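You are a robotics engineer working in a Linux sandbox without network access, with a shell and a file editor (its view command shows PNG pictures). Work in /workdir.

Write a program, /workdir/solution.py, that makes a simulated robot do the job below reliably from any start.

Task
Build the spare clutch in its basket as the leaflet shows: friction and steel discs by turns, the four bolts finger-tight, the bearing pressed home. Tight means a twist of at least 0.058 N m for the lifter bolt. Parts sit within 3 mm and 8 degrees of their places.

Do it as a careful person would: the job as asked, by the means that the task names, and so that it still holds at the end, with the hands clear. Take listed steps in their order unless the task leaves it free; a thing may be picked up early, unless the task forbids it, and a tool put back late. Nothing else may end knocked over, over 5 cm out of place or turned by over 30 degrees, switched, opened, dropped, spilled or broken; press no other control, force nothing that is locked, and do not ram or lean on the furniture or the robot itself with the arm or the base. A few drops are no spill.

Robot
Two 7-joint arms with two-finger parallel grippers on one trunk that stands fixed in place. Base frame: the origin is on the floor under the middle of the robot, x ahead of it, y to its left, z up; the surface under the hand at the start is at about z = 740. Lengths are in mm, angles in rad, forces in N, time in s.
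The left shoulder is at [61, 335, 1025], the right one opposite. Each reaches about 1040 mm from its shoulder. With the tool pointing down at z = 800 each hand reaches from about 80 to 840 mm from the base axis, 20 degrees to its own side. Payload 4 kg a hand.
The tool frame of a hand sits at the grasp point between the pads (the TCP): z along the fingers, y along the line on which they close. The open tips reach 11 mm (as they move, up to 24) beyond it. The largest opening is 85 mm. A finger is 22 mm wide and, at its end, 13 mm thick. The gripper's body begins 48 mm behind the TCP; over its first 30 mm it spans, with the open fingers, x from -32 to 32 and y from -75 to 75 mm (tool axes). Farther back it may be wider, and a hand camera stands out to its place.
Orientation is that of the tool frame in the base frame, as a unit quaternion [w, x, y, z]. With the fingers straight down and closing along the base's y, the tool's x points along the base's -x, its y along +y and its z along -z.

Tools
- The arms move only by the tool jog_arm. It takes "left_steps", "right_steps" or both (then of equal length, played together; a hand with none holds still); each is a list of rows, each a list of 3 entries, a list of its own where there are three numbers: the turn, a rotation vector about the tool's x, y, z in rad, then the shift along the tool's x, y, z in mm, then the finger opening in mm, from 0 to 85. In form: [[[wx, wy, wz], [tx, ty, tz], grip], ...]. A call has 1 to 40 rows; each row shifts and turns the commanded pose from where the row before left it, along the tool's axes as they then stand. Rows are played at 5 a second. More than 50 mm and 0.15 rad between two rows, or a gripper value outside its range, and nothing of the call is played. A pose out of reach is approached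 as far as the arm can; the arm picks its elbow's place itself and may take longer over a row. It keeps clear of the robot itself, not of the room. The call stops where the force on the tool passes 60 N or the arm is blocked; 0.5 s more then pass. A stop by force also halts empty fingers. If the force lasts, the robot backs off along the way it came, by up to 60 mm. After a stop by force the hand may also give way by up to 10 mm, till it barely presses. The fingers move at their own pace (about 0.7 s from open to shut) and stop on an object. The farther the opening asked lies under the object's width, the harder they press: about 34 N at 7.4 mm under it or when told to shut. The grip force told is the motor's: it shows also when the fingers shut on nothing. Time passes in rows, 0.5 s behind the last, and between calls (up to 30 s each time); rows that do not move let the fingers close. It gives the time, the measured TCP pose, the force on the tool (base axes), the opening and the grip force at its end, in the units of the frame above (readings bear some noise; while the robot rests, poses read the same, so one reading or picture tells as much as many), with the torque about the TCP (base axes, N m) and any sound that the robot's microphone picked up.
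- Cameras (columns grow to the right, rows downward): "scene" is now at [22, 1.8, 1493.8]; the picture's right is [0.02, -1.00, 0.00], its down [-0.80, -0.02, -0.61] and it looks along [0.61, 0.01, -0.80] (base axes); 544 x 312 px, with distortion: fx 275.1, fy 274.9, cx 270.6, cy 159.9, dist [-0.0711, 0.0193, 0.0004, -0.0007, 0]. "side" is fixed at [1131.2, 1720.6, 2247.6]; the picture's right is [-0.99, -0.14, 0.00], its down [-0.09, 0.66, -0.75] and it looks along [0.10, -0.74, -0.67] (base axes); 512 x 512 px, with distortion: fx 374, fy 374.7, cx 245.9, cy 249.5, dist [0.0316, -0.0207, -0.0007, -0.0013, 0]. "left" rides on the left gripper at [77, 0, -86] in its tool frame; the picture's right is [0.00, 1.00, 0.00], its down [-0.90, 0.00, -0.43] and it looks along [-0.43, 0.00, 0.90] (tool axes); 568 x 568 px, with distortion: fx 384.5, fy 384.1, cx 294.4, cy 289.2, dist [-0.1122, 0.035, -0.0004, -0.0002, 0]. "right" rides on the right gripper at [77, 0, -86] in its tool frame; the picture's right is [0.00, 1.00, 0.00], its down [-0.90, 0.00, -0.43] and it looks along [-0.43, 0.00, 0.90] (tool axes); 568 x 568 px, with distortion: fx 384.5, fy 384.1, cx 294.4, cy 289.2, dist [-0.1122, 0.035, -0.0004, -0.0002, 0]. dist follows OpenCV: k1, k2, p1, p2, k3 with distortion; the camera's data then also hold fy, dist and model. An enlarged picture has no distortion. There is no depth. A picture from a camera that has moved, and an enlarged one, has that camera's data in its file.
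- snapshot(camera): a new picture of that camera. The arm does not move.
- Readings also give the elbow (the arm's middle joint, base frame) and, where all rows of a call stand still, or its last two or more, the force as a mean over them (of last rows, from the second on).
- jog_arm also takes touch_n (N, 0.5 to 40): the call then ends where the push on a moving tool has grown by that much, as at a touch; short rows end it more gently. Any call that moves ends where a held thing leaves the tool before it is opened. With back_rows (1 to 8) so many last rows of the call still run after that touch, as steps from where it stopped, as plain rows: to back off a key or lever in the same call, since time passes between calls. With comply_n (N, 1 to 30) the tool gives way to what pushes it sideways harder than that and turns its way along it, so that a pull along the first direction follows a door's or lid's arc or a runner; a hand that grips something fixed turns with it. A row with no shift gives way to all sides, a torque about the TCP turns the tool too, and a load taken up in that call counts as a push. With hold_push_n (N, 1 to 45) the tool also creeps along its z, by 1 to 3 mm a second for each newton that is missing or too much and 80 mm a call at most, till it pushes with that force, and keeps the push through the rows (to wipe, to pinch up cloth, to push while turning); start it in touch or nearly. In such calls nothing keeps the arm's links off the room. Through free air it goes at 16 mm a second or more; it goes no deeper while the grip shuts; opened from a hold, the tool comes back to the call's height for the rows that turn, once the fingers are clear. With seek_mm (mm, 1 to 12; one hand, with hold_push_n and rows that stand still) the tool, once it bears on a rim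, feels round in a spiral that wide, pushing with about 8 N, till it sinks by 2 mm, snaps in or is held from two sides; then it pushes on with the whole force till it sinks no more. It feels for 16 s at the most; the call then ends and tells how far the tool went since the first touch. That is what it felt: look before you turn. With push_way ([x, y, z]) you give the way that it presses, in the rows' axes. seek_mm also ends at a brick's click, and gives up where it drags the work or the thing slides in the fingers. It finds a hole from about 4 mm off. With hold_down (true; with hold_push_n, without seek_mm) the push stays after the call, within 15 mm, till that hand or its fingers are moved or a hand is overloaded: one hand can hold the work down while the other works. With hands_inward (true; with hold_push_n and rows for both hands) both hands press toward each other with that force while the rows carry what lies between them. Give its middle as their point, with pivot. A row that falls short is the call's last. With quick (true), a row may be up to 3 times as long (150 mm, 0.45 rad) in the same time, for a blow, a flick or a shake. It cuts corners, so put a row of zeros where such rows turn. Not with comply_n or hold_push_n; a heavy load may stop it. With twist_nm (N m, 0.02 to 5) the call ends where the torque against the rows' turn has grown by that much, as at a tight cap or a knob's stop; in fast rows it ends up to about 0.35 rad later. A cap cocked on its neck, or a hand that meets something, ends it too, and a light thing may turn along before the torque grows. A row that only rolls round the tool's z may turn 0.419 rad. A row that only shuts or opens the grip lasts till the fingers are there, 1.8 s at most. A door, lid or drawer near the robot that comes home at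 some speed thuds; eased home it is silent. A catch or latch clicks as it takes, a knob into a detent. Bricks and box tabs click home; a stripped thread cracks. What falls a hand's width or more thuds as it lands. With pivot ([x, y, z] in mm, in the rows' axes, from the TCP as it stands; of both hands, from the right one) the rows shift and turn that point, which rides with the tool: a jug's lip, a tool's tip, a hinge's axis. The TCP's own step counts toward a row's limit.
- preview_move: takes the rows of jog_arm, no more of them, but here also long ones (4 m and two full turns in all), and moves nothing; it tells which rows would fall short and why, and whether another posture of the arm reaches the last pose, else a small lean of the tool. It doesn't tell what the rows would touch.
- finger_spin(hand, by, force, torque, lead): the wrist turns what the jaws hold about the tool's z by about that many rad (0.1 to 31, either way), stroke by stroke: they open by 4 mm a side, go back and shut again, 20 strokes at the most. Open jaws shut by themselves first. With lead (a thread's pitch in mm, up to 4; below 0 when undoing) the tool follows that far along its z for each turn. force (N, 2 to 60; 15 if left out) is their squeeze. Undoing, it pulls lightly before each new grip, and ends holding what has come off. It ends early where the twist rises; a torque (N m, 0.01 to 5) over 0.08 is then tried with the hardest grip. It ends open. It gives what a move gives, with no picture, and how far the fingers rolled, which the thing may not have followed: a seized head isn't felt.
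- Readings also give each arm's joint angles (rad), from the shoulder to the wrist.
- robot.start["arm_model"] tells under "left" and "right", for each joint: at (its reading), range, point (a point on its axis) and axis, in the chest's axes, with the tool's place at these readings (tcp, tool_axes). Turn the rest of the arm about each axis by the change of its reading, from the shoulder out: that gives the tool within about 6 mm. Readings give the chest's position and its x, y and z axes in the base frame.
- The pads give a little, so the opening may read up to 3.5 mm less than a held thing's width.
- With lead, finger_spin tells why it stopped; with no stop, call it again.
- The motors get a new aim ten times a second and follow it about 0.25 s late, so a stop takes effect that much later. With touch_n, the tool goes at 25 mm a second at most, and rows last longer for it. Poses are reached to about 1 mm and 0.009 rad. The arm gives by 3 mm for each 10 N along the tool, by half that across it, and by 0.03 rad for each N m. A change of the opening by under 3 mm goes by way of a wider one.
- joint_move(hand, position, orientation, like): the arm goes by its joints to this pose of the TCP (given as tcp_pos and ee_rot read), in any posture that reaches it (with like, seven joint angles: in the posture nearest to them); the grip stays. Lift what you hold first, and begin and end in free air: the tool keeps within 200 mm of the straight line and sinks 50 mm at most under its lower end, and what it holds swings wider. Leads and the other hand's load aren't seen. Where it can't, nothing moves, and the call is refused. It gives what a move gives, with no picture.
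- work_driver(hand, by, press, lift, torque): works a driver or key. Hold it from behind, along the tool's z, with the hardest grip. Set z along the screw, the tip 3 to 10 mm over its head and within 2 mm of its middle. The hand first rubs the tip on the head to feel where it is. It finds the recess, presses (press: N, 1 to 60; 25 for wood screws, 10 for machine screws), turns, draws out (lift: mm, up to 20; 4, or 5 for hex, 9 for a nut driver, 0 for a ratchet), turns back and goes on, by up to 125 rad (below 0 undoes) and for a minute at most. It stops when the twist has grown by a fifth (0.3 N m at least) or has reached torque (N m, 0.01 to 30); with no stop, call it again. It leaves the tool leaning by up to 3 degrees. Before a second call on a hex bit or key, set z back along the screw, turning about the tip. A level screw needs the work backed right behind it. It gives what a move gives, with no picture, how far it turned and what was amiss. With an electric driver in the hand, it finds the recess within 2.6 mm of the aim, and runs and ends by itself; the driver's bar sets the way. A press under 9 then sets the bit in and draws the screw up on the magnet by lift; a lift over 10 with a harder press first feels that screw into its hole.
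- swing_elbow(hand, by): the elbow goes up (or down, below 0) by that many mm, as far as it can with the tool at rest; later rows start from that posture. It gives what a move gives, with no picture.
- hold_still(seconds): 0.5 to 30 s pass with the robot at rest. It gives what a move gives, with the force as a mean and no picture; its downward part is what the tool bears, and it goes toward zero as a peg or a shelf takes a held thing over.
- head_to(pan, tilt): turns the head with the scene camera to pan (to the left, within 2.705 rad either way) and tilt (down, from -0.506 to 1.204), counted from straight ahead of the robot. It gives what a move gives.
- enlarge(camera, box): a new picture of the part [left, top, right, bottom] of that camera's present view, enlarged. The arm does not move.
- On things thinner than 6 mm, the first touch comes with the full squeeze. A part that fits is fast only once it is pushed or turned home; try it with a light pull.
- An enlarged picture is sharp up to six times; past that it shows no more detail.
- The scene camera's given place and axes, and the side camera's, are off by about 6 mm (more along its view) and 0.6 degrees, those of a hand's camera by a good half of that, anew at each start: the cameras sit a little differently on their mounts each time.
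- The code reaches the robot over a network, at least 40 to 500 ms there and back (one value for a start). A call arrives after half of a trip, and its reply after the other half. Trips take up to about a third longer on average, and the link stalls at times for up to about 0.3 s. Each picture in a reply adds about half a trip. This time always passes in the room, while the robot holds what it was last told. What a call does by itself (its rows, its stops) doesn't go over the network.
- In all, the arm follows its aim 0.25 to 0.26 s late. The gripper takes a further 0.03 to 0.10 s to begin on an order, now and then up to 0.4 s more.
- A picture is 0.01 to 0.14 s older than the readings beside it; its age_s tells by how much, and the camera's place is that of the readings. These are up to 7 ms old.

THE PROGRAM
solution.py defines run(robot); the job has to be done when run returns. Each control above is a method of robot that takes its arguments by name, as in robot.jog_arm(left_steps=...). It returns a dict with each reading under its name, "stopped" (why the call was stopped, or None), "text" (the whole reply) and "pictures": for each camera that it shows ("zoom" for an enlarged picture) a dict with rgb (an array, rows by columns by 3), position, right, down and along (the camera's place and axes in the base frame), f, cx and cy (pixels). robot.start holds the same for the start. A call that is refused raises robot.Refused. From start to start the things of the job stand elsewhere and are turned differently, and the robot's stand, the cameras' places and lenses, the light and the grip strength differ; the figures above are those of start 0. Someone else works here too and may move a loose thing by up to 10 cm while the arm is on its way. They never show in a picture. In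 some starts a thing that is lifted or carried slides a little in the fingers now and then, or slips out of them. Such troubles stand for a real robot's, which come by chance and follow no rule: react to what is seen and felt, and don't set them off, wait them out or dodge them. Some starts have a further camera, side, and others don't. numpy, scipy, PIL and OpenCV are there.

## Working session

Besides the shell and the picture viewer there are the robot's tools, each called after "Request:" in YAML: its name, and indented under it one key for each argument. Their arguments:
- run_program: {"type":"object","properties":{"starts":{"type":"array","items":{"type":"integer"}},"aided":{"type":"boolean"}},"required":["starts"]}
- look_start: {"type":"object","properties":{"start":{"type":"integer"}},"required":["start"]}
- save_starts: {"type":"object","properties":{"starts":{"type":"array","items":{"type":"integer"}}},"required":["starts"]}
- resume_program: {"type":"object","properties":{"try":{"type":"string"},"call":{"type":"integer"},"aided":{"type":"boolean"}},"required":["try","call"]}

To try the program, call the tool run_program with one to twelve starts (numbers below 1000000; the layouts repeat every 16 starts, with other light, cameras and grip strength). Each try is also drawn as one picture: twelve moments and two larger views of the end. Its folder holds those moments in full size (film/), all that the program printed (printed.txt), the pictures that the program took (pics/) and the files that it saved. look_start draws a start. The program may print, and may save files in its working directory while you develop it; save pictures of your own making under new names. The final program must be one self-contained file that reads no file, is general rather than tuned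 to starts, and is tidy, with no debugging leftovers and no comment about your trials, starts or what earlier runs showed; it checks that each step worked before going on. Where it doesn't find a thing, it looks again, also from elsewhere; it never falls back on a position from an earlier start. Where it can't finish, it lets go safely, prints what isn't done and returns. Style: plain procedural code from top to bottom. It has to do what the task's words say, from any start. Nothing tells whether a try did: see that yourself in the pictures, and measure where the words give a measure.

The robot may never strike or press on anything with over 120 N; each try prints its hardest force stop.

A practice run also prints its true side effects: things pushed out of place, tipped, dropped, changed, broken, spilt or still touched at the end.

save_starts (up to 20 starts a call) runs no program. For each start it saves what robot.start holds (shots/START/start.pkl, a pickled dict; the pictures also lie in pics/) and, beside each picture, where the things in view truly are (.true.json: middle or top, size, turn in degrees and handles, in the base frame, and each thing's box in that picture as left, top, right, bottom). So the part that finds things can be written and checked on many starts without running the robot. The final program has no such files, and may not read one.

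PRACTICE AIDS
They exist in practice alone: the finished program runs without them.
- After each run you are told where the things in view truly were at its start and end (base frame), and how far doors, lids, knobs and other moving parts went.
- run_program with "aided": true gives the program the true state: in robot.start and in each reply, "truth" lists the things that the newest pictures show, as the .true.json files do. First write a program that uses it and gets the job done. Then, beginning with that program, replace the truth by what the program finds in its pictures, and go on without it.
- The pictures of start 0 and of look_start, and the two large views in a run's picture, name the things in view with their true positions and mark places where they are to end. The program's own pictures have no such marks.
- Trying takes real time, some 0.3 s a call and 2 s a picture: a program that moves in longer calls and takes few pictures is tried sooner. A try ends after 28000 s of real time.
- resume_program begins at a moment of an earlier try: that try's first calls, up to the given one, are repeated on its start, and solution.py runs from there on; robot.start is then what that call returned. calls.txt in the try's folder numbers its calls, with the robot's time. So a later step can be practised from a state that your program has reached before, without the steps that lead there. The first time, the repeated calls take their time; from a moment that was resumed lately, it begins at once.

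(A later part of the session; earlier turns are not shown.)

```bash
cd /workdir && cat src/60_grasp* src/70_job*
```

```text
# ---------------------------------------------------------------- taking and setting

ASIDES = np.vstack([[0, 0], [0, 0], circle(0.9, corners=4), circle(1.7, corners=4, first=45)])


def turns_of(part):
    """The turns about its axis with which the part fits its seat."""
    return np.array([turn('z', yaw) for yaw in range(0, 360, 15 if part is BOLT else part['period'])])


def alike_poses(part, pose):
    """All the poses in which the part would look as it does in this one."""
    ends = [pose, pose @ shift(z=part['shape']['height']) @ DOWN][:1 + ('two_ended' in part)]
    return np.array([end @ turn('z', yaw) for end in ends for yaw in range(0, 360, part['period'])])


def seating_efforts(hand, part, grip, tools, around):
    """What the tool poses that seat the part cost, where letting go from lower down is worth more."""
    tools = np.vstack([lifted(tools, part['drop']), lifted(tools, max(part['drop'] - 14, 0))])
    high, low = efforts(hand, tools, hand_balls(grip['release']), around, 55).reshape(2, -1)
    return np.minimum(high + 10, low) + 100 * barred(hand, tools[:len(low)])


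def choose_grip(thing, grips, seat=None):
    """The hand, the one of the grips and the tool's pose on the part that suit the thing as it lies, and its seat."""
    part, least, choice = thing['part'], np.inf, None
    first, poses = hand_for(thing['pose'][:3, 3]), alike_poses(part, thing['pose'])
    for hand in sorted(HANDS, key=lambda hand: hand != first):
        around = obstacles(hand, but=thing)
        for grip in sorted(grips, key=lambda grip: grip['cost']):
            cost = grip['cost'] + 30 * (hand != first)
            if cost > least:
                break
            tools = poses @ grip['tool']
            tools = tools[np.abs(tools[:, 2, 1]) < 0.6]
            if not len(tools):
                continue
            taking = efforts(hand, tools, np.vstack([hand_balls(grip['opening']), hand_balls(grip['width'])]), around, 55)
            taking += np.minimum(0.3 * np.hypot(*(tools - tool_pose(hand))[:, :2, 3].T), 5)
            taking += 80 * np.maximum(np.abs(tools[:, 2, 1]) - 0.2, 0) + 100 * barred(hand, tools)
            if seat is not None and cost + taking.min() < least:
                cost += seating_efforts(hand, part, grip, seat @ turns_of(part) @ grip['tool'], around).min()
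            if cost + taking.min() < least:
                least, choice = cost + taking.min(), (hand, grip, inverse(thing['pose']) @ tools[taking.argmin()])
    if not choice:
        raise NoGrip(f'no hand can get at the {part["name"]}')
    return choice


def open_to(hand, opening):
    if state['grip'][hand] != opening:
        jog(hand, opening=opening)


def shut_on(hand, grip):
    """Shuts the fingers by stages, so that they meet the part slowly."""
    stages = [grip['width'] + 5, grip['width'] + 1.5, grip['width'] - 2.5, 0]
    call('jog_arm', **{hand + '_steps': [[[0, 0, 0], [0, 0, 0], float(opening)] for opening in stages]})
    state['grip'][hand], state['release'] = 0, grip['opening']


def hover(hand, thing, grip, hold, frame=0):
    """Brings the open hand over the thing and takes a picture of it, at least frame in radius."""
    travel(hand, lifted(thing['pose'] @ hold, 45))
    open_to(hand, grip['opening'])
    return picture_of(hand, middle_of(thing['part'], thing['pose']), max(thing['part']['shape']['radius'] + 14, frame))


def size_up(thing, grips, seat):
    """Hovers over the thing and measures it until the hand stands ready for the grip that suits it best."""
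    part = thing['part']
    hand, grip, hold = choose_grip(thing, grips, seat)
    for _ in range(3):
        views, planned = thing['views'] + [hover(hand, thing, grip, hold)], thing['pose'] @ hold
        pose, support = best_turn(part, thing['pose'], views, UPRIGHT if lean(thing['pose']) < 1 else FREE, 3)
        if support < 0.36:
            raise Trouble(f'the {part["name"]} is not where it was')
        thing['pose'], hovering = pose, hand
        hand, grip, hold = choose_grip(thing, grips, seat)
        change = inverse(planned) @ pose @ hold
        if hand == hovering and np.linalg.norm(change[:3, 3]) < 25 and np.linalg.norm(rotation_vector(change)) < 0.7:
            open_to(hand, grip['opening'])
            return hand, grip, hold
    raise Trouble(f'the {part["name"]} looks different each time')


def close_in(hand, goal):
    """Lowers the fingers straight down to the goal, feeling their way; near the table, till they touch it."""
    settle(hand, placed(goal, np.r_[goal[:2, 3], max(state['aim'][hand][2, 3], goal[2, 3] + 15)]))
    if jog(hand, lifted(goal, 5), pace=4.5, touch_n=6):
        raise Trouble('the fingers have met something')
    if lowest(goal, hand_balls(opening_of(hand))) < 1.6:
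        jog(hand, lifted(goal, -3), pace=1, touch_n=3)
    elif jog(hand, goal, pace=1.5, touch_n=4):
        rise(hand, 0.4)
    elif apart(tool_pose(hand), goal) > 0.7:
        settle(hand, goal)


def pick(thing, grips, seat=None):
    """Takes hold of the thing by one of the grips, so that it can be set in the seat.  Returns the hand."""
    hand, grip, hold = size_up(thing, grips, seat)
    close_in(hand, thing['pose'] @ hold)
    shut_on(hand, grip)
    width = opening_of(hand)
    if width < 2 or seat is not None and abs(width - grip['width']) > 3:
        raise Trouble(f'the fingers hold {width:.0f} mm instead of {grip["width"]:.0f} mm')
    x, _, z = (inverse(tool_pose(hand)) @ thing['pose'] @ hold)[:3, 3]
    forget(thing)
    state['held'][hand] = {'part': thing['part'], 'grip': grip, 'in hand': shift(x, 0, z) @ inverse(grip['tool'])}
    return hand


def holding(hand):
    return hand in state['held'] and opening_of(hand) > 2


def put_aside(hand):
    """Lays the held part on a free place of the table, near the robot and as nearly upright as can be."""
    held, around = state['held'][hand], obstacles(hand)
    part, handy = held['part'], shift(450, 120 if hand == 'left' else -200)
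    room = ring(range(0, int(part['shape']['radius']) + 30, 8), [8], 16)
    spots = np.array([state['bench'] @ shift(x, y) for x in range(-70, 200, 30) for y in range(-450, 451, 30)])
    spots = spots[clearances(spots, np.c_[room, np.full(len(room), 6)], around).min(1) > 0]
    poses = [spot @ lie @ turn('z', yaw) for spot in sorted(spots, key=lambda spot: apart(spot, handy))[:20:4]
             for yaw in range(0, 360, 30) for lie in part['lies'][::2] + part.get('props', [])]
    if not poses:
        raise Trouble(f'there is no room for the {part["name"]}')
    tools = lifted(np.array(poses), 10) @ inverse(held['in hand'])
    costs = efforts(hand, tools, hand_balls(state['release']), around, 55)
    costs += [0.3 * (lean(pose) + 180 - lean(tool)) + pose[2, 3] for pose, tool in zip(poses, tools)]
    travel_to_best(hand, tools, costs)
    lay_down(hand)


def lay_down(hand):
    """Lowers the hand until it or what it holds touches something, and lets go."""
    height = state['aim'][hand][2, 3] - state['bench'][2, 3]
    jog(hand, lifted(state['aim'][hand], -height), pace=3, touch_n=4)
    let_go(hand, state['release'])


def check_hold(hand, view):
    """Finds how the held part sits between the fingers by now."""
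    held = state['held'][hand]
    part, pads = held['part'], shift(z=tip_reach(opening_of(hand)) - 3)

    def fitted(spread, start=0, doubt=0.0, spin=0):
        def in_hand(move):
            return pads @ screw(move) @ inverse(pads) @ held['in hand'] @ turn('z', spin)

        def in_camera(move, view):
            return inverse(camera_of(view)) @ view['tool'] @ in_hand(move)

        move, support = fit_edges(part['shape'], [view], in_camera, np.array(spread), np.geomspace(2.5, 0.35, 7), start)
        return in_hand(move), support[0] - doubt

    fits = [fitted((0.8, 0.7, 1.5, 0.02, 0.03, 0.03), spin=spin) for spin in ((0, 20, 40) if part is BOLT else (0,))]
    if best_of(fits)[1] < 0.58:
        fits += [fitted((3, 0.7, 5, 0.07, 0.2, 0.1), np.array([x, 0, z, 0, tilt, 0]), 0.08)
                 for x in (-4, 0, 4) for z in (-3, 1, 5) for tilt in (-0.2, 0, 0.2)]
    in_hand, support = best_of(fits)
    if support < 0.33 or opening_of(hand) < held['grip']['width'] - 4:
        raise Trouble(f'the {part["name"]} has slipped')
    held['in hand'] = in_hand


def upright(pose, level):
    return shift(*pose[:2, 3], level) @ turn('z', heading(pose))


def follow(base, view):
    """Measures again where the base lies and how it is turned; all that is on the shaft goes with it."""
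    if base['part'] is not BASKET:
        pose, support = refine(base['part'], base['pose'], [view], (0.7, 0.7, 0.3, 0.002, 0.002, 0.06), 2)
        if support > 0.3:
            move_clutch(upright(pose, base['pose'][2, 3]) @ inverse(base['pose']))


def move_clutch(change):
    for thing in state['built'][1:]:
        thing['pose'] = change @ thing['pose']


def line_up(hand, base, offset):
    """Brings the held part over its seat and measures both.  Returns the tool's pose that would seat it."""
    held = state['held'][hand]
    part, radius = held['part'], held['part']['shape']['radius']
    goal = base['pose'] @ offset @ inverse(held['in hand'])
    for _ in range(3):
        travel(hand, goal)
        middle = middle_of(part, tool_pose(hand) @ held['in hand'])
        view = picture_of(hand, middle - [0, 0, 8 * (radius < 20)], max(radius + 18, 52))
        check_hold(hand, view)
        if radius < 40:
            hide(view, moved(view['tool'] @ held['in hand'], hull_of(part, 1)))
            follow(base, view)
        planned, goal = goal, base['pose'] @ offset @ inverse(held['in hand'])
        if np.abs(goal - planned)[:3, 3].max() < 5 and np.linalg.norm(rotation_vector(inverse(planned) @ goal)) < 0.1:
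            return goal
    raise Trouble(f'the {part["name"]} does not keep still in the fingers')


def set_down(hand, base, offset):
    """Lowers the held part into its seat, which lies at this offset from the base, and lets go of it there."""
    held, around = state['held'][hand], obstacles(hand)
    part, grip = held['part'], held['grip']
    offsets, balls = offset @ turns_of(part), hand_balls(grip['release'])
    costs = seating_efforts(hand, part, grip, base['pose'] @ offsets @ grip['tool'], around)
    offset = offsets[travel_to_best(hand, base['pose'] @ offsets @ inverse(held['in hand']), costs)]
    entry = part['entry'] - (inverse(state['bench']) @ base['pose'] @ offset)[2, 3]
    for attempt, aside in enumerate(ASIDES):
        goal = shift(*aside) @ line_up(hand, base, offset)
        heights = np.arange(0, part['drop'] + 0.1, 0.25)
        free = clearances(np.array([lifted(goal, height) for height in heights]), balls, around).min(1) > 0.7
        early = max(heights[free.argmax()] if free.any() else part['drop'], min(entry - 6, part['drop'] - 14))
        settle(hand, lifted(goal, max(entry, early) + 5))
        touched = jog(hand, lifted(goal, early if early else -2.5), pace=1.5, touch_n=5)
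        if not holding(hand):
            raise Trouble(f'the {part["name"]} has slipped')
        if touched and tool_pose(hand)[2, 3] - goal[2, 3] > part['drop'] + 2 and attempt % 2 == 0:
            bear_down(hand, 8, 3, seek_mm=3)
        proud = tool_pose(hand)[2, 3] - goal[2, 3]
        if proud < part['drop'] + 2:
            if touched and early:
                rise(hand, max(early - proud, 0.8))
            let_go(hand, grip['release'])
            return
    raise Trouble(f'the {part["name"]} does not go into its seat')


def let_go(hand, opening):
    state['held'].pop(hand, None)
    jog(hand, opening=opening)


def recover():
    """After trouble: lays down what the hand at work still holds, and leaves its fingers open."""
    hand = state['active']
    if hand in state['held']:
        call('hold_still', seconds=1)
    try:
        if holding(hand):
            put_aside(hand)
    except Trouble as trouble:
        print(f'Letting go here: {trouble}.')
        if holding(hand):
            lay_down(hand)
    if state['grip'][hand] == 0:
        let_go(hand, state['release'])


# ---------------------------------------------------------------- the job

SEATED = 1.5, 1.5, 2, 0.04, 0.04, 0.06
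DISCS = (FRICTION, 43), (STEEL, 46), (FRICTION, 47.6), (STEEL, 50.5), (FRICTION, 52)
STEPS = ('basket found', 'four-post plate set', 'discs stacked', 'clutch centre set', 'springs set',
         'lifter plate set', 'bolts set', 'bolts tight', 'bearing pressed home')


def in_seat(part, pose, seat):
    error = inverse(seat) @ pose
    turned = abs(wrapped(heading(error), part['period'])) if part['period'] in (45, 90) else 0
    return apart(pose, seat) < part['play'] and -3 < error[2, 3] < 2.5 and lean(error) < part['lean'] and turned < 5


def seated(part, base, offset):
    """The part, if one of two close views shows it in its seat."""
    views, radius = [], part['shape']['radius']
    for slant in (25, 18):
        point = middle_of(part, base['pose'] @ offset)
        views.append(look(state['active'], point, max(radius + 20, 56), 175 + radius / 2, views, slant))
        follow(base, views[-1])
        seat = base['pose'] @ offset
        pose, support = best_turn(part, seat, views[-1:], SEATED, 5 if part is BOLT else 1)
        if support > part['sure'] and shows(part, pose, views[-1]) and in_seat(part, pose, seat):
            return dict(part=part, pose=pose, views=views[-1:])
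    return None


def install(part, base, offset):
    """Fetches a part and sets it at this offset from the base, again and again until it sits there."""
    tried, thing = [], None
    for _ in range(14):
        thing, seat = thing or find(part, tried), base['pose'] @ offset
        if in_seat(part, thing['pose'], seat):
            state['built'].append(dict(part=part, pose=upright(thing['pose'], seat[2, 3])))
            return state['built'][-1]
        try:
            try:
                set_down(pick(thing, part['grips'], seat), base, offset)
            except NoGrip:
                put_aside(pick(thing, part['makeshifts']))
        except Trouble as trouble:
            print(f'Trying again: {trouble}.')
            recover()
        state['last'], thing = np.r_[tool_pose(state['active'])[:2, 3], state['bench'][2, 3] + 10], None
        if apart(shift(*state['last']), state['bench']) < 140:
            thing = seated(part, base, offset) or astray_on_clutch(part)
        if not thing:
            survey(state['last'], 380)
    raise Trouble(f'the {part["name"]} could not be put in')


def tighten(bolt, lifter):
    """Spins a bolt down in its hole with the fingers until the twist tells that it is tight.  Returns the turn."""
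    hole = min((shift(x, y, -2.7) for x, y in POSTS), key=lambda hole: apart(bolt['pose'], lifter['pose'] @ hole))

    def measure(view, spread):
        follow(lifter, view)
        home = lifter['pose'] @ hole
        start = placed(bolt['pose'], np.r_[home[:2, 3], bolt['pose'][2, 3]])
        pose, support = best_turn(BOLT, start, [view], spread)
        proud = pose[2, 3] - home[2, 3]
        bolt['pose'] = shift(*home[:2, 3], home[2, 3] + np.clip(proud, 0, 7)) @ turn('z', heading(pose))
        return proud if support > 0.35 else np.inf

    for _ in range(4):
        try:
            hand, grip, hold = choose_grip(bolt, BOLT['grips'][:1])
            measure(hover(hand, bolt, grip, hold, 55), (1, 1, 0.5, 0.04, 0.04, 0.2))
            hand, grip, hold = choose_grip(bolt, BOLT['grips'][:1])
            travel(hand, lifted(bolt['pose'] @ hold, 30))
            close_in(hand, bolt['pose'] @ hold)
        except Trouble as trouble:
            print(f'Trying again: {trouble}.')
            continue
        rolled, tight = 0, False
        while not tight and rolled < 45:
            reply = call('finger_spin', hand=hand, by=min(31, 46 - rolled), lead=1.0, torque=0.12)
            slipping = re.search(r'slip, at about ([0-9.]+)', reply['stopped'] or '')
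            tight = float(slipping[1]) > 0.07 if slipping else 'twist' in (reply['stopped'] or '')
            rolled += max(float(reply['fingers rolled']), 3 * (not tight))
        state['aim'][hand], state['grip'][hand] = tool_pose(hand), opening_of(hand)
        bolt['pose'] = upright(bolt['pose'], max(bolt['pose'][2, 3] - rolled / 6.3, (lifter['pose'] @ hole)[2, 3]))
        open_to(hand, 20)
        rise(hand, 50)
        proud = measure(picture_of(hand, middle_of(BOLT, bolt['pose']), 55), (0.4, 0.4, 2, 0.01, 0.01, 0.2))
        if tight and proud < 1.8:
            return rolled
    raise Trouble('a bolt does not come tight')


def true_up(lifter):
    """Turns the clutch back to the leaflet's angle, if tightening has turned it on its shaft."""
    for _ in range(3):
        if abs(wrapped(heading(inverse(state['bench']) @ lifter['pose']), 90)) < 3.5:
            return
        hand, grip, hold = choose_grip(lifter, LIFTER['grips'][:1])
        follow(lifter, hover(hand, lifter, grip, hold))
        close_in(hand, lifter['pose'] @ hold)
        shut_on(hand, grip)
        astray = wrapped(heading(inverse(state['bench']) @ lifter['pose']), 90)
        back = lifter['pose'] @ turn('z', -astray) @ inverse(lifter['pose'])
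        jog(hand, back @ state['aim'][hand], twist_nm=1.0)
        move_clutch(back)
        let_go(hand, grip['release'])
        rise(hand, 50)
        follow(lifter, picture_of(hand, middle_of(LIFTER, lifter['pose']), 55))
    print('The clutch may stand a little turned on its shaft.')


def press_home(bearing, lifter):
    """Presses the bearing into the lifter plate with the shut fingertips until it sits on the pocket's floor."""
    press = dict(width=0, opening=0, cost=0, tool=shift(z=8) @ DOWN @ shift(z=-tip_reach(0)))
    for force in (30, 38, 45):
        bearing['pose'] = lifter['pose'] @ shift(z=3)
        hand, _, hold = choose_grip(bearing, [press])
        follow(lifter, hover(hand, bearing, press, hold, 55))
        close_in(hand, lifted(bearing['pose'] @ hold, 3))
        bear_down(hand, force, 10)
        proud = tool_pose(hand)[2, 3] - (bearing['pose'] @ hold)[2, 3]
        rise(hand, 30)
        open_to(hand, 50)
        if proud < 1.2 and seated(BEARING, lifter, shift(z=3)):
            return
    raise Trouble('the bearing does not go home')


def begin(robot):
    start = robot.start
    chest = shift(*start['chest position'])
    chest[:3, :3] = Rotation.from_matrix(np.transpose(start['chest axes'])).as_matrix()
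    state.update(robot=robot, now=dict(start), model=start['arm_model'], chest=chest, whole=start['pictures'],
                 mount={}, held={}, things=[], hints=[], active='right', release=40, done=0,
                 bias={hand: np.zeros(3) for hand in HANDS}, barred={hand: [] for hand in HANDS})
    state['aim'] = {hand: tool_pose(hand) for hand in HANDS}
    state['grip'] = {hand: opening_of(hand) for hand in HANDS}


def assemble():
    basket = locate_basket()
    for hand in HANDS:
        calibrate(hand)
        for point in tiles(hand, 240):
            survey(point, 380)
    state['done'] = 1
    plate = install(PLATE, basket, shift(z=38))
    state['done'] = 2
    for disc, level in DISCS:
        install(disc, basket, shift(z=level))
    state['done'] = 3
    follow(plate, look('right', middle_of(PLATE, plate['pose']), 60, 190))
    centre = install(CENTRE, plate, shift(z=6))
    core = dict(part=CORE, pose=centre['pose'])
    state['built'].append(core)
    state['done'] = 4
    for x, y in POSTS:
        install(SPRING, core, shift(x, y, 3.5))
    state['done'] = 5
    lifter = install(LIFTER, core, shift(z=30.7))
    state['done'] = 6
    bolts = [install(BOLT, lifter, shift(x, y, 1.7)) for x, y in POSTS]
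    state['done'] = 7
    for _ in range(4):
        if max(tighten(bolts[number], lifter) for number in (0, 2, 1, 3)) < 0.6:
            break
    true_up(lifter)
    state['done'] = 8
    press_home(install(BEARING, lifter, shift(z=5)), lifter)
    state['done'] = 9


def run(robot):
    begin(robot)
    try:
        assemble()
        print('The clutch is built.')
    except (Trouble, robot.Refused) as trouble:
        print(f'Stopped: {trouble}. Not done: {", ".join(STEPS[state["done"]:])}.')
    try:
        if 'bench' in state:
            recover()
            park(state['active'])
    except (Trouble, robot.Refused) as trouble:
        print(f'The hand is not back at rest: {trouble}.')
```

```bash
cd /workdir && cat tools/devtail.py tools/fake.py tools/replay.py tools/ed.py tools/lg.sh; ls runs | tail -30
```

```text
# ================= development only
import pickle as _pk, time as _tm, traceback as _tb, io as _io, base64 as _b64, zlib as _zl, builtins as _bi
np.set_printoptions(precision=2,suppress=True,linewidth=200)
_LOG=open('log.txt','w'); _N=[0,0]; TRUTH={}; RESUME=None
_KINDS=dict(BASKET=BASKET,PLATE=PLATE,FRICTION=FRICTION,STEEL=STEEL,CENTRE=CENTRE,CORE=CORE,SPRING=SPRING,LIFTER=LIFTER,BOLT=BOLT,BEARING=BEARING)
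def kind(part): return next((k for k,v in _KINDS.items() if v is part),'?')
def log(*a): _bi.print(*a,file=_LOG,flush=True)
def print(*a): log('PRINT',*a); _bi.print('%.0f'%state['now']['time_s'],*a)
def ps(P): return '(%.1f %.1f %.1f h%.1f l%.1f)'%(*P[:3,3],heading(P) if P[2,2]>0 else heading(P@DOWN),lean(P))
def pt(P): return '(%.1f %.1f %.1f h%.0f l%.1f)'%(*P[:3,3],heading(P@DOWN),180-lean(P))
_TN=dict(PLATE='four-post',FRICTION='friction',STEEL='steel',CENTRE='centre',CORE='centre',SPRING='spring',LIFTER='lifter plate',BOLT='bolt',BEARING='bearing',BASKET='basket')
def tr(part,pose):
    c=[t for t in TRUTH.get('last') or [] if _TN[kind(part)] in t['name']]
    if not c: return ''
    m=middle_of(part,pose); t=min(c,key=lambda t:np.linalg.norm(m-t['centre']))
    return 'T[%s z%s y%s t%s]'%(np.round(m-t['centre'],1)[:2],t['foot_top_z'],t['yaw'],t['tilt'])
_call=call
def call(control,**a):
    _N[0]+=1
    try: r=_call(control,**a)
    except Exception as e:
        log('  ',_N[0],control,'EXC',e); raise
    h=a.get('hand') or a.get('camera') or ('left' if 'left_steps' in a else 'right')
    if h in HANDS and control!='enlarge':
        e=''
        if control=='joint_move': e=' e%s'%(np.array(r[h+'_tcp_pos'])-a['position']).round(1)+(' DQ%.2f'%np.abs(angles_of(h)-a['like']).max() if np.abs(angles_of(h)-a['like']).max()>0.1 else '')
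        log('    %d %.0f %s %s %s w%.1f/%.0f F%s%s %s %s %s'%(_N[0],r['time_s'],{'jog_arm':'jog','joint_move':'jm'}.get(control,control),h[0],pt(tool_pose(h)),r[h+'_grip_width'],r[h+'_grasp_force'],np.array(r[h+'_force']).round(0).astype(int),e,('STOP '+r['stopped'][:130].split(';')[0]) if r['stopped'] else '',('HEARD %s'%r['heard']) if r.get('heard') else '',('rolled %s/%s M%s'%(r.get('fingers rolled'),r.get('strokes'),r[h+'_moment'])) if control=='finger_spin' else ''))
        if 'hold_push_n' in a or (control=='finger_spin' and r['stopped']): log('    EXTRA',{k:v for k,v in r.items() if k not in state['robot'].start and k not in('text','pictures','truth')},r['stopped'])
    T=r.get('truth')
    if T: TRUTH['last']=T['things'] if isinstance(T,dict) else T
    if 'pictures' in r and r['pictures']: TRUTH['pic']=r['pictures']
    return r
class _P(_pk.Pickler):
    def persistent_id(s,o):
        if isinstance(o,dict):
            if 'image' in o and 'lens' in o: return 'view'
            for k,v in _KINDS.items():
                if v is o: return k
        if o is state.get('robot'): return 'view'
class _U(_pk.Unpickler):
    def persistent_load(s,k): return _KINDS.get(k)
def dumps(o):
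    b=_io.BytesIO(); _P(b,4).dump(o); return b.getvalue()
def loads(b): return _U(_io.BytesIO(b)).load()
def small_state():
    s={k:v for k,v in state.items() if k not in('now','whole')}
    s['now']={k:v for k,v in state['now'].items() if k not in('pictures','truth','text','arm_model')}
    s['whole']={h:dict(state['whole'][h],rgb=np.zeros(state['whole'][h]['rgb'].shape[:2]+(0,))) for h in HANDS}
    return s
_picture_of=picture_of
def picture_of(hand,point,radius):
    v=_picture_of(hand,point,radius); _N[1]+=1; v['n']=_N[1]
    p=dict(TRUTH['pic']['zoom']); rgb=p.pop('rgb'); cv2.imwrite('v%03d.png'%_N[1],rgb[:,:,::-1],[cv2.IMWRITE_PNG_COMPRESSION,1])
    open('v%03d.pkl'%_N[1],'wb').write(dumps(dict(pic=p,hand=hand,tool=v['tool'],opening=v['opening'],point=point,radius=radius,truth=TRUTH.get('last'),state=small_state(),by=[f.name for f in _tb.extract_stack() if f.name not in('w','picture_of')][-3:])))
    log('    %d pic v%03d'%(_N[0],_N[1])); return v
_DEPTH=[0]; _RET=[]; _POS=[0]; _QUIET=[0]
def _wrap(name,before=None,after=None,top=False,quiet=False):
    f=globals().get(name)
    if f is None: return
    def w(*a,**k):
        outer=top and _DEPTH[0]==0
        if outer:
            _POS[0]+=1
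            if _POS[0]<=len(_RET): return _RET[_POS[0]-1]
            if name not in('survey','look','follow','locate_basket'):
                open('ck%04d.pkl'%_N[0],'wb').write(dumps((small_state(),_RET,_N)))
                log('== call %d t%.0f cpu%.0f %s %s'%(_N[0],state['now']['time_s'],_tm.process_time(),name,kind(a[0]) if name=='install' else ''))
        if before and not _QUIET[0]: log('  '+name,before(*a,**k))
        _DEPTH[0]+=top; _QUIET[0]+=quiet
        try: r=f(*a,**k)
        except Trouble as e:
            if not getattr(e,'seen',0): e.seen=1; log('  TROUBLE in',name,e)
            raise
        finally: _DEPTH[0]-=top; _QUIET[0]-=quiet
        if after and not _QUIET[0]: log('  '+name,'->',after(r,*a,**k))
        if outer: _RET.append(r)
        return r
    globals()[name]=w
def _g(grip): return 'w%.0f c%.1f'%(grip['width'],grip['cost'])
_wrap('calibrate',after=lambda r,h:(h,ps(state['bench']),state['mount'][h][:3,3],state['bias'][h]),top=True)
_wrap('solve_mount',after=lambda r,*a:'%s %.2f'%(ps(r[1]),r[2]))
_wrap('locate_basket',after=lambda r,*a:ps(r['pose']),top=True)
_wrap('survey',top=True)
_wrap('notice',quiet=True,after=lambda r,v,*a,**k:' '.join('%s%s%.2f'%(kind(t['part'])[:3],ps(t['pose']),t['merit']) for t in state['things'] if t['views'][0] is v)+' | %d'%len(state['things'])+' hints '+' '.join('%s(%.0f %.0f)%.2f'%(kind(t['part'])[:3],*t['pose'][:2,3],t['merit']) for t in state['hints'] if t['views'][0] is v))
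_wrap('find',after=lambda r,p,*a,**k:'%s %s %s'%(kind(p),ps(r['pose']),tr(p,r['pose'])))
_wrap('closer',quiet=True,after=lambda r,p,*a,**k:'%s %s %.2f %s'%(kind(p),ps(r[0]),r[1],tr(p,r[0])))
_wrap('best_turn',quiet=True,after=lambda r,p,*a,**k:'%s %s %.2f %s'%(kind(p),ps(r[0]),r[1],tr(p,r[0])))
_wrap('refine',after=lambda r,p,q,*a,**k:'%s %s from %s %.2f %s'%(kind(p),ps(r[0]),ps(q),r[1],tr(p,r[0])))
_wrap('likeness',after=lambda r,p,*a,**k:'%s %.2f'%(kind(p),r))
_wrap('choose_grip',after=lambda r,t,*a,**k:'%s %s %s'%(r[0],_g(r[1]),pt(t['pose']@r[2])))
_HS=[]
_fit_edges=fit_edges
def fit_edges(*a,**k):
    r=_fit_edges(*a,**k); _HS.append(r); del _HS[:-40]; return r
def _hb(h,v): _HS.clear(); return ps(v['tool']@state['held'][h]['in hand'])
def _ha(r,h,v):
    P=v['tool']@state['held'][h]['in hand']; return '%s %s %s'%(ps(P),' '.join('%s%.2f'%(np.r_[m[:3],np.degrees(m[3:6])].round(1),s[0]) for m,s in _HS[:2]+sorted(_HS[2:],key=lambda f:-f[1][0])[:1]),tr(state['held'][h]['part'],P))
_wrap('check_hold',before=_hb,after=_ha)
_wrap('pick',after=lambda r,*a,**k:r)
_wrap('set_down'); _wrap('line_up',after=lambda r,*a:pt(r))
_wrap('hunt',quiet=True,after=lambda r,p,*a,**k:'%s %s %.2f %s'%(kind(p),ps(r[0]),r[1],tr(p,r[0])) if r[0] is not None else None)
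_wrap('put_aside',before=lambda h:h)
_wrap('seated',after=lambda r,p,b,o,*a,**k:('%s %s seat %s in=%s %s'%(kind(p),ps(r['pose']),ps(b['pose']@o),in_seat(p,r['pose'],b['pose']@o),tr(p,r['pose'])) if r else None))
for _n in ('install','tighten','true_up','press_home','final_check'): _wrap(_n,top=True)
for _n in ('travel','recover','close_in','size_up'): _wrap(_n)
_wrap('look',top=True); _wrap('follow',top=True)
_begin=begin
def begin(robot):
    if RESUME is None: return _begin(robot)
    s,ret,n=loads(_zl.decompress(_b64.b64decode(RESUME)))
    state.update(s); state['robot']=robot; state['built']=[t for t in state['built'] if t['part'] is not CORE]
    state['now'].update({k:v for k,v in robot.start.items()}); _RET[:]=ret; _N[:]=n
_run=run
def run(robot):
    try: _run(robot)
    except Exception: log(_tb.format_exc()); _bi.print(_tb.format_exc()[-600:])
    log('END',state['now']['time_s'],state['now'].get('hardest press of base, trunk or arm so far'),'cpu',_tm.process_time())
"""kinematic dry run with truth for vision: python tools/fake.py STARTS"""
import sys,os,glob,json,pickle,time,traceback,numpy as np
sys.path.insert(0,'/workdir/tools'); import dbg
m=dbg.load(); S=m.state
BASK={0:(535,20),1:(585,70),2:(435,70),3:(485,20),4:(535,20),5:(535,70),6:(585,-30),7:(535,20),8:(635,70),9:(435,70),10:(335,70),11:(485,70),12:(535,-30),13:(535,70),14:(535,20),15:(485,70)}
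NM={'four-post plate':m.PLATE,'friction disc':m.FRICTION,'plain steel disc':m.STEEL,'clutch centre':m.CENTRE,'lifter plate':m.LIFTER,'clutch spring':m.SPRING,'lifter bolt':m.BOLT}
def truth(n):
    al={}
    for f in glob.glob('/workdir/shots/%d/pics/*.true.json'%n):
        for t in json.load(open(f))['things']: al[t['name'],tuple(t['centre'])]=t
    for f in glob.glob('/workdir/runs/014_start%d/v0*.pkl'%n):
        for t in pickle.load(open(f,'rb'))['truth'] or []:
            if not any(k[0]==t['name'] and np.linalg.norm(np.subtract(k[1],t['centre']))<5 for k in al): al[t['name'],tuple(t['centre'])]=t
    out=[]
    for t in al.values():
        p=m.BEARING if 'bearing' in t['name'] else NM.get(t['name'])
        if p is None: continue
        sl=np.eye(4)
        if t['tilt']>3 and p in (m.FRICTION,m.STEEL): sl=m.turn('y',t['tilt']*(1 if t['centre'][0]>BASK[n][0]+(150 if p is m.FRICTION else -20) else -1))
        out.append(dict(part=p,pose=m.shift(*t['centre'])@sl@m.turn('z',t['yaw'])@m.shift(z=-p['shape']['height']/2),merit=1,level=740))
    if not any(t['part'] is m.BEARING for t in out): out.append(dict(part=m.BEARING,pose=m.shift(*json.load(open('/workdir/out/bear.json')).get(str(n),[[BASK[n][0]+330,BASK[n][1]-330]])[0],740),merit=1,level=740))
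    return out
class Robot:
    class Refused(Exception): pass
    def __init__(s,n):
        s.start=pickle.load(open('/workdir/shots/%d/start.pkl'%n,'rb')); s.r={k:v for k,v in s.start.items()}; s.r['stopped']=None; s.n=0; s.big=0
    def put(s,h,P,q): s.r[h+'_tcp_pos']=P[:3,3].copy(); s.r[h+'_ee_rot']=np.roll(m.Rotation.from_matrix(P[:3,:3]).as_quat(),1); s.r[h+'_joint angles']=q; s.n+=1; return s.r
    def joint_move(s,hand,position,orientation,like):
        P=m.shift(*position); P[:3,:3]=m.Rotation.from_quat(np.roll(orientation,-1)).as_matrix(); s.r['stopped']=None
        return s.put(hand,P,like)
    def jog_arm(s,left_steps=None,right_steps=None,**k):
        h='left' if left_steps else 'right'; P=m.tool_pose(h); s.r['stopped']=None
        if k.get('hold_push_n',0)>20: P=m.lifted(P,-3)
        for w,t,g in left_steps or right_steps:
            assert np.linalg.norm(t)<=50 and np.linalg.norm(w)<=0.15
            P=P@m.screw([*t,*w])
        s.r[h+'_grip_width']=g if g>0 else s.w if S['grip'][h] or h in S['held'] else 0
        q,ok=m.postures(h,P)
        if not ok[0]: print('   JOG out of reach',h,P[:3,3])
        return s.put(h,P,q[0])
    def hold_still(s,**k): return s.r
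    def finger_spin(s,hand,**k): s.r.update({'fingers rolled':30,'stopped':'the twist',hand+'_grip_width':16}); return s.r
def main(n):
    r=Robot(n); T=truth(n); bench=m.shift(*BASK[n],740)
    print('=====',n,len(T),'things')
    m.best_matches=lambda *a,**k:[(2,bench)]; m.solve_mount=lambda *a:(np.eye(4),bench,1)
    m.picture_of=lambda h,p,rad:dict(hand=h,tool=m.tool_pose(h),told=m.tool_pose(h)@m.EYE,point=p)
    def notice(view,point,reach):
        for t in T:
            if np.abs(t['pose'][:2,3]-point[:2]).max()<reach:
                t['views']=[view]
                if not any(t is o for o in S['things']): S['things'].append(t)
    m.notice=notice
    m.closer=lambda part,views,poses,*a:(min((t for t in T if t['part'] is part),key=lambda t:m.apart(t['pose'],poses[0]))['pose'],1)
    m.astray_on_clutch=lambda *a:None; m.shows=lambda *a:True
    m.check_hold=m.follow=m.hide=lambda *a,**k:None; m.best_turn=m.refine=lambda part,pose,*a,**k:(pose,1); m.likeness=lambda p,*a:0 if p is m.FRICTION and S.get('cur') is m.STEEL else 1
    def size_up(*a,**k):
        c=O['size_up'](*a,**k); r.w=c[1]['width']; return c
    def put_aside(h):
        H=S['held'][h]; O['put_aside'](h); P=r.down@H['in hand']; P=m.lifted(P,740-m.moved(P,m.hull_of(H['part']))[:,2].min())
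        T.append(dict(part=H['part'],pose=P,merit=1)); print('   put aside',H['part']['name'],P[:2,3].round(),'lean %.0f'%m.lean(P))
    m.put_aside=put_aside
    def lay_down(h): r.down=m.tool_pose(h); m.let_go(h,S['release'])
    m.lay_down=lay_down
    F=os.environ.get('F')
    if F:
        rng=np.random.default_rng(n)
        for t in T:
            if t['part'] is m.BOLT or t['part'] is m.SPRING:
                L=[l for l in t['part']['lies'] if m.lean(l)>20]; ks=sorted({round(m.lean(l)) for l in L}); k=rng.choice(ks); L=[l for l in L if round(m.lean(l))==k]
                p=t['pose'][:2,3]
                if abs(p[1]-BASK[n][1]+385)<35: p=p+[0,60]
                t['pose']=m.shift(*p,740)@m.turn('z',rng.uniform(0,360))@L[rng.integers(len(L))]
    def pick(t,*a,**k):
        S['cur']=t['part']; h=O['pick'](t,*a,**k); T.remove(min((o for o in T if o['part'] is t['part']),key=lambda o:m.apart(o['pose'],t['pose']))) if 0 else T.pop(int(np.argmin([m.apart(o['pose'],t['pose'])+999*(o['part'] is not t['part']) for o in T])))
        g=S['held'][h]['grip']
        if g['cost']>4 or V: print('  ',t['part']['name'],t['pose'][:2,3].round(),h,'w%.0f cost %.1f'%(g['width'],g['cost']),'part lean %.0f tilt %.0f tau %.0f'%(m.lean(t['pose']),180-m.lean(m.tool_pose(h)),180-m.lean(g['tool'])))
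        return h
    m.size_up,m.pick=size_up,pick
    def set_down(h,*a):
        O['set_down'](h,*a)
        if 180-m.lean(m.tool_pose(h))>30: print('      set with',dbg.ps(m,m.tool_pose(h)),'z',m.tool_pose(h)[:3,2].round(1),'q',m.angles_of(h).round(1),'cpu %.0f'%(time.time()-t))
    m.set_down=set_down
    t=time.time()
    try: m.run(r)
    except Exception: print(traceback.format_exc()[-900:])
    print('calls',r.n,'cpu %.0f'%(time.time()-t))
O=dict(size_up=m.size_up,pick=m.pick,put_aside=m.put_aside,set_down=m.set_down); V=os.environ.get('V')
if __name__=='__main__':
    for n in sys.argv[1:]: main(int(n))
"""offline replays from a saved view's state"""
import sys,pickle,numpy as np; sys.path.insert(0,'/workdir/tools'); import dbg
m=dbg.load(); S=m.state
class Robot:
    class Refused(Exception): pass
    def __init__(s): s.r=S['now']; s.r['stopped']=None; s.w=0; s.verbose=True
    def put(s,h,P,q): s.r[h+'_tcp_pos']=P[:3,3].copy(); s.r[h+'_ee_rot']=np.roll(m.Rotation.from_matrix(P[:3,:3]).as_quat(),1); s.r[h+'_joint angles']=q; return s.r
    def joint_move(s,hand,position,orientation,like):
        P=m.shift(*position); P[:3,:3]=m.Rotation.from_quat(np.roll(orientation,-1)).as_matrix()
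        q0=m.angles_of(hand); T,pl,_=m.arm_at(hand,np.linspace(q0,like,30)); p=T[:,:3,3]; d=p[-1]-p[0]; u=np.clip((p-p[0])@d/(d@d+1e-9),0,1)
        if s.verbose: print('   jm',hand,dbg.ps(m,P),'dq',(like-q0).round(1),'q',np.round(like,1),'off %.0f sink %.0f'%(np.linalg.norm(p-p[0]-u[:,None]*d,axis=1).max(),min(p[0,2],p[-1,2])-p[:,2].min()))
        return s.put(hand,P,np.array(like))
    def jog_arm(s,left_steps=None,right_steps=None,**k):
        h='left' if left_steps else 'right'; P=m.lifted(m.tool_pose(h),0); P[:3,3]-=S['bias'][h]
        for w,t,g in left_steps or right_steps: P=P@m.screw([*t,*w])
        s.r[h+'_grip_width']=g if g>0 else s.w
        q,ok=m.postures(h,P)
        if s.verbose: print('   jog',h,dbg.ps(m,P),ok[0])
        return s.put(h,P,q[0])
    def hold_still(s,**k): return s.r
def at(run,n):
    v=dbg.V(m,run,n); S['robot']=Robot(); return v
def take(thing,grips,seat=None):
    h,g,hold=m.choose_grip(thing,grips,seat); R=S['robot']; P=thing['pose']@hold
    print('grip',h,'w%.0f c%.1f tau %.0f'%(g['width'],g['cost'],180-m.lean(g['tool'])),dbg.ps(m,P))
    R.put(h,P,m.postures(h,P)[0][0]); S['aim'][h]=P; R.w=R.r[h+'_grip_width']=g['width']; S['grip'][h]=0; S['release']=g['opening']; S['active']=h
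    m.forget(thing); S['held'][h]={'part':thing['part'],'grip':g,'in hand':m.inverse(g['tool'])}
    return h
def sub(f,*pairs):
    s=open(f).read()
    for a,b in pairs:
        assert s.count(a)==1,(f,s.count(a),a)
        s=s.replace(a,b)
    open(f,'w').write(s)
def fn(f,name,new):
    """replace top-level function"""
    import re
    s=open(f).read()
    m=re.search(r'^def %s\(.*?(?=^\S|\Z)'%name,s,re.S|re.M); assert m,name
    body=m.group(0); tail=body[len(body.rstrip('\n')):]
    s=s[:m.start()]+(new.strip('\n')+tail if new.strip() else '')+s[m.end():]
    open(f,'w').write(s)
#!/bin/sh
# lg.sh run fromcall tocall
awk -v a=$2 -v b=$3 '{ if ($1 ~ /^[0-9]+$/) n=$1; if ($1=="==") n=$3+0.5; if (n>=a && n<=b) print }' /workdir/runs/$1/log.txt | grep -v "likeness" | sed 's/stopped in row/row/; s/the force on the tool changed by as much as was asked/touch/; s/ (left hand)//; s/ (right hand)//; s/^  *//' | cut -c1-${4:-190}
015_start0
015_start10
015_start3
016_start3
017_start3
018_start1
018_start10
018_start12
018_start13
018_start14
018_start15
018_start2
018_start3
018_start4
018_start5
018_start6
018_start8
019_start32
019_start33
019_start34
019_start35
019_start37
019_start38
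019_start40
019_start41
019_start42
019_start43
019_start44
019_start45
021_start40
```

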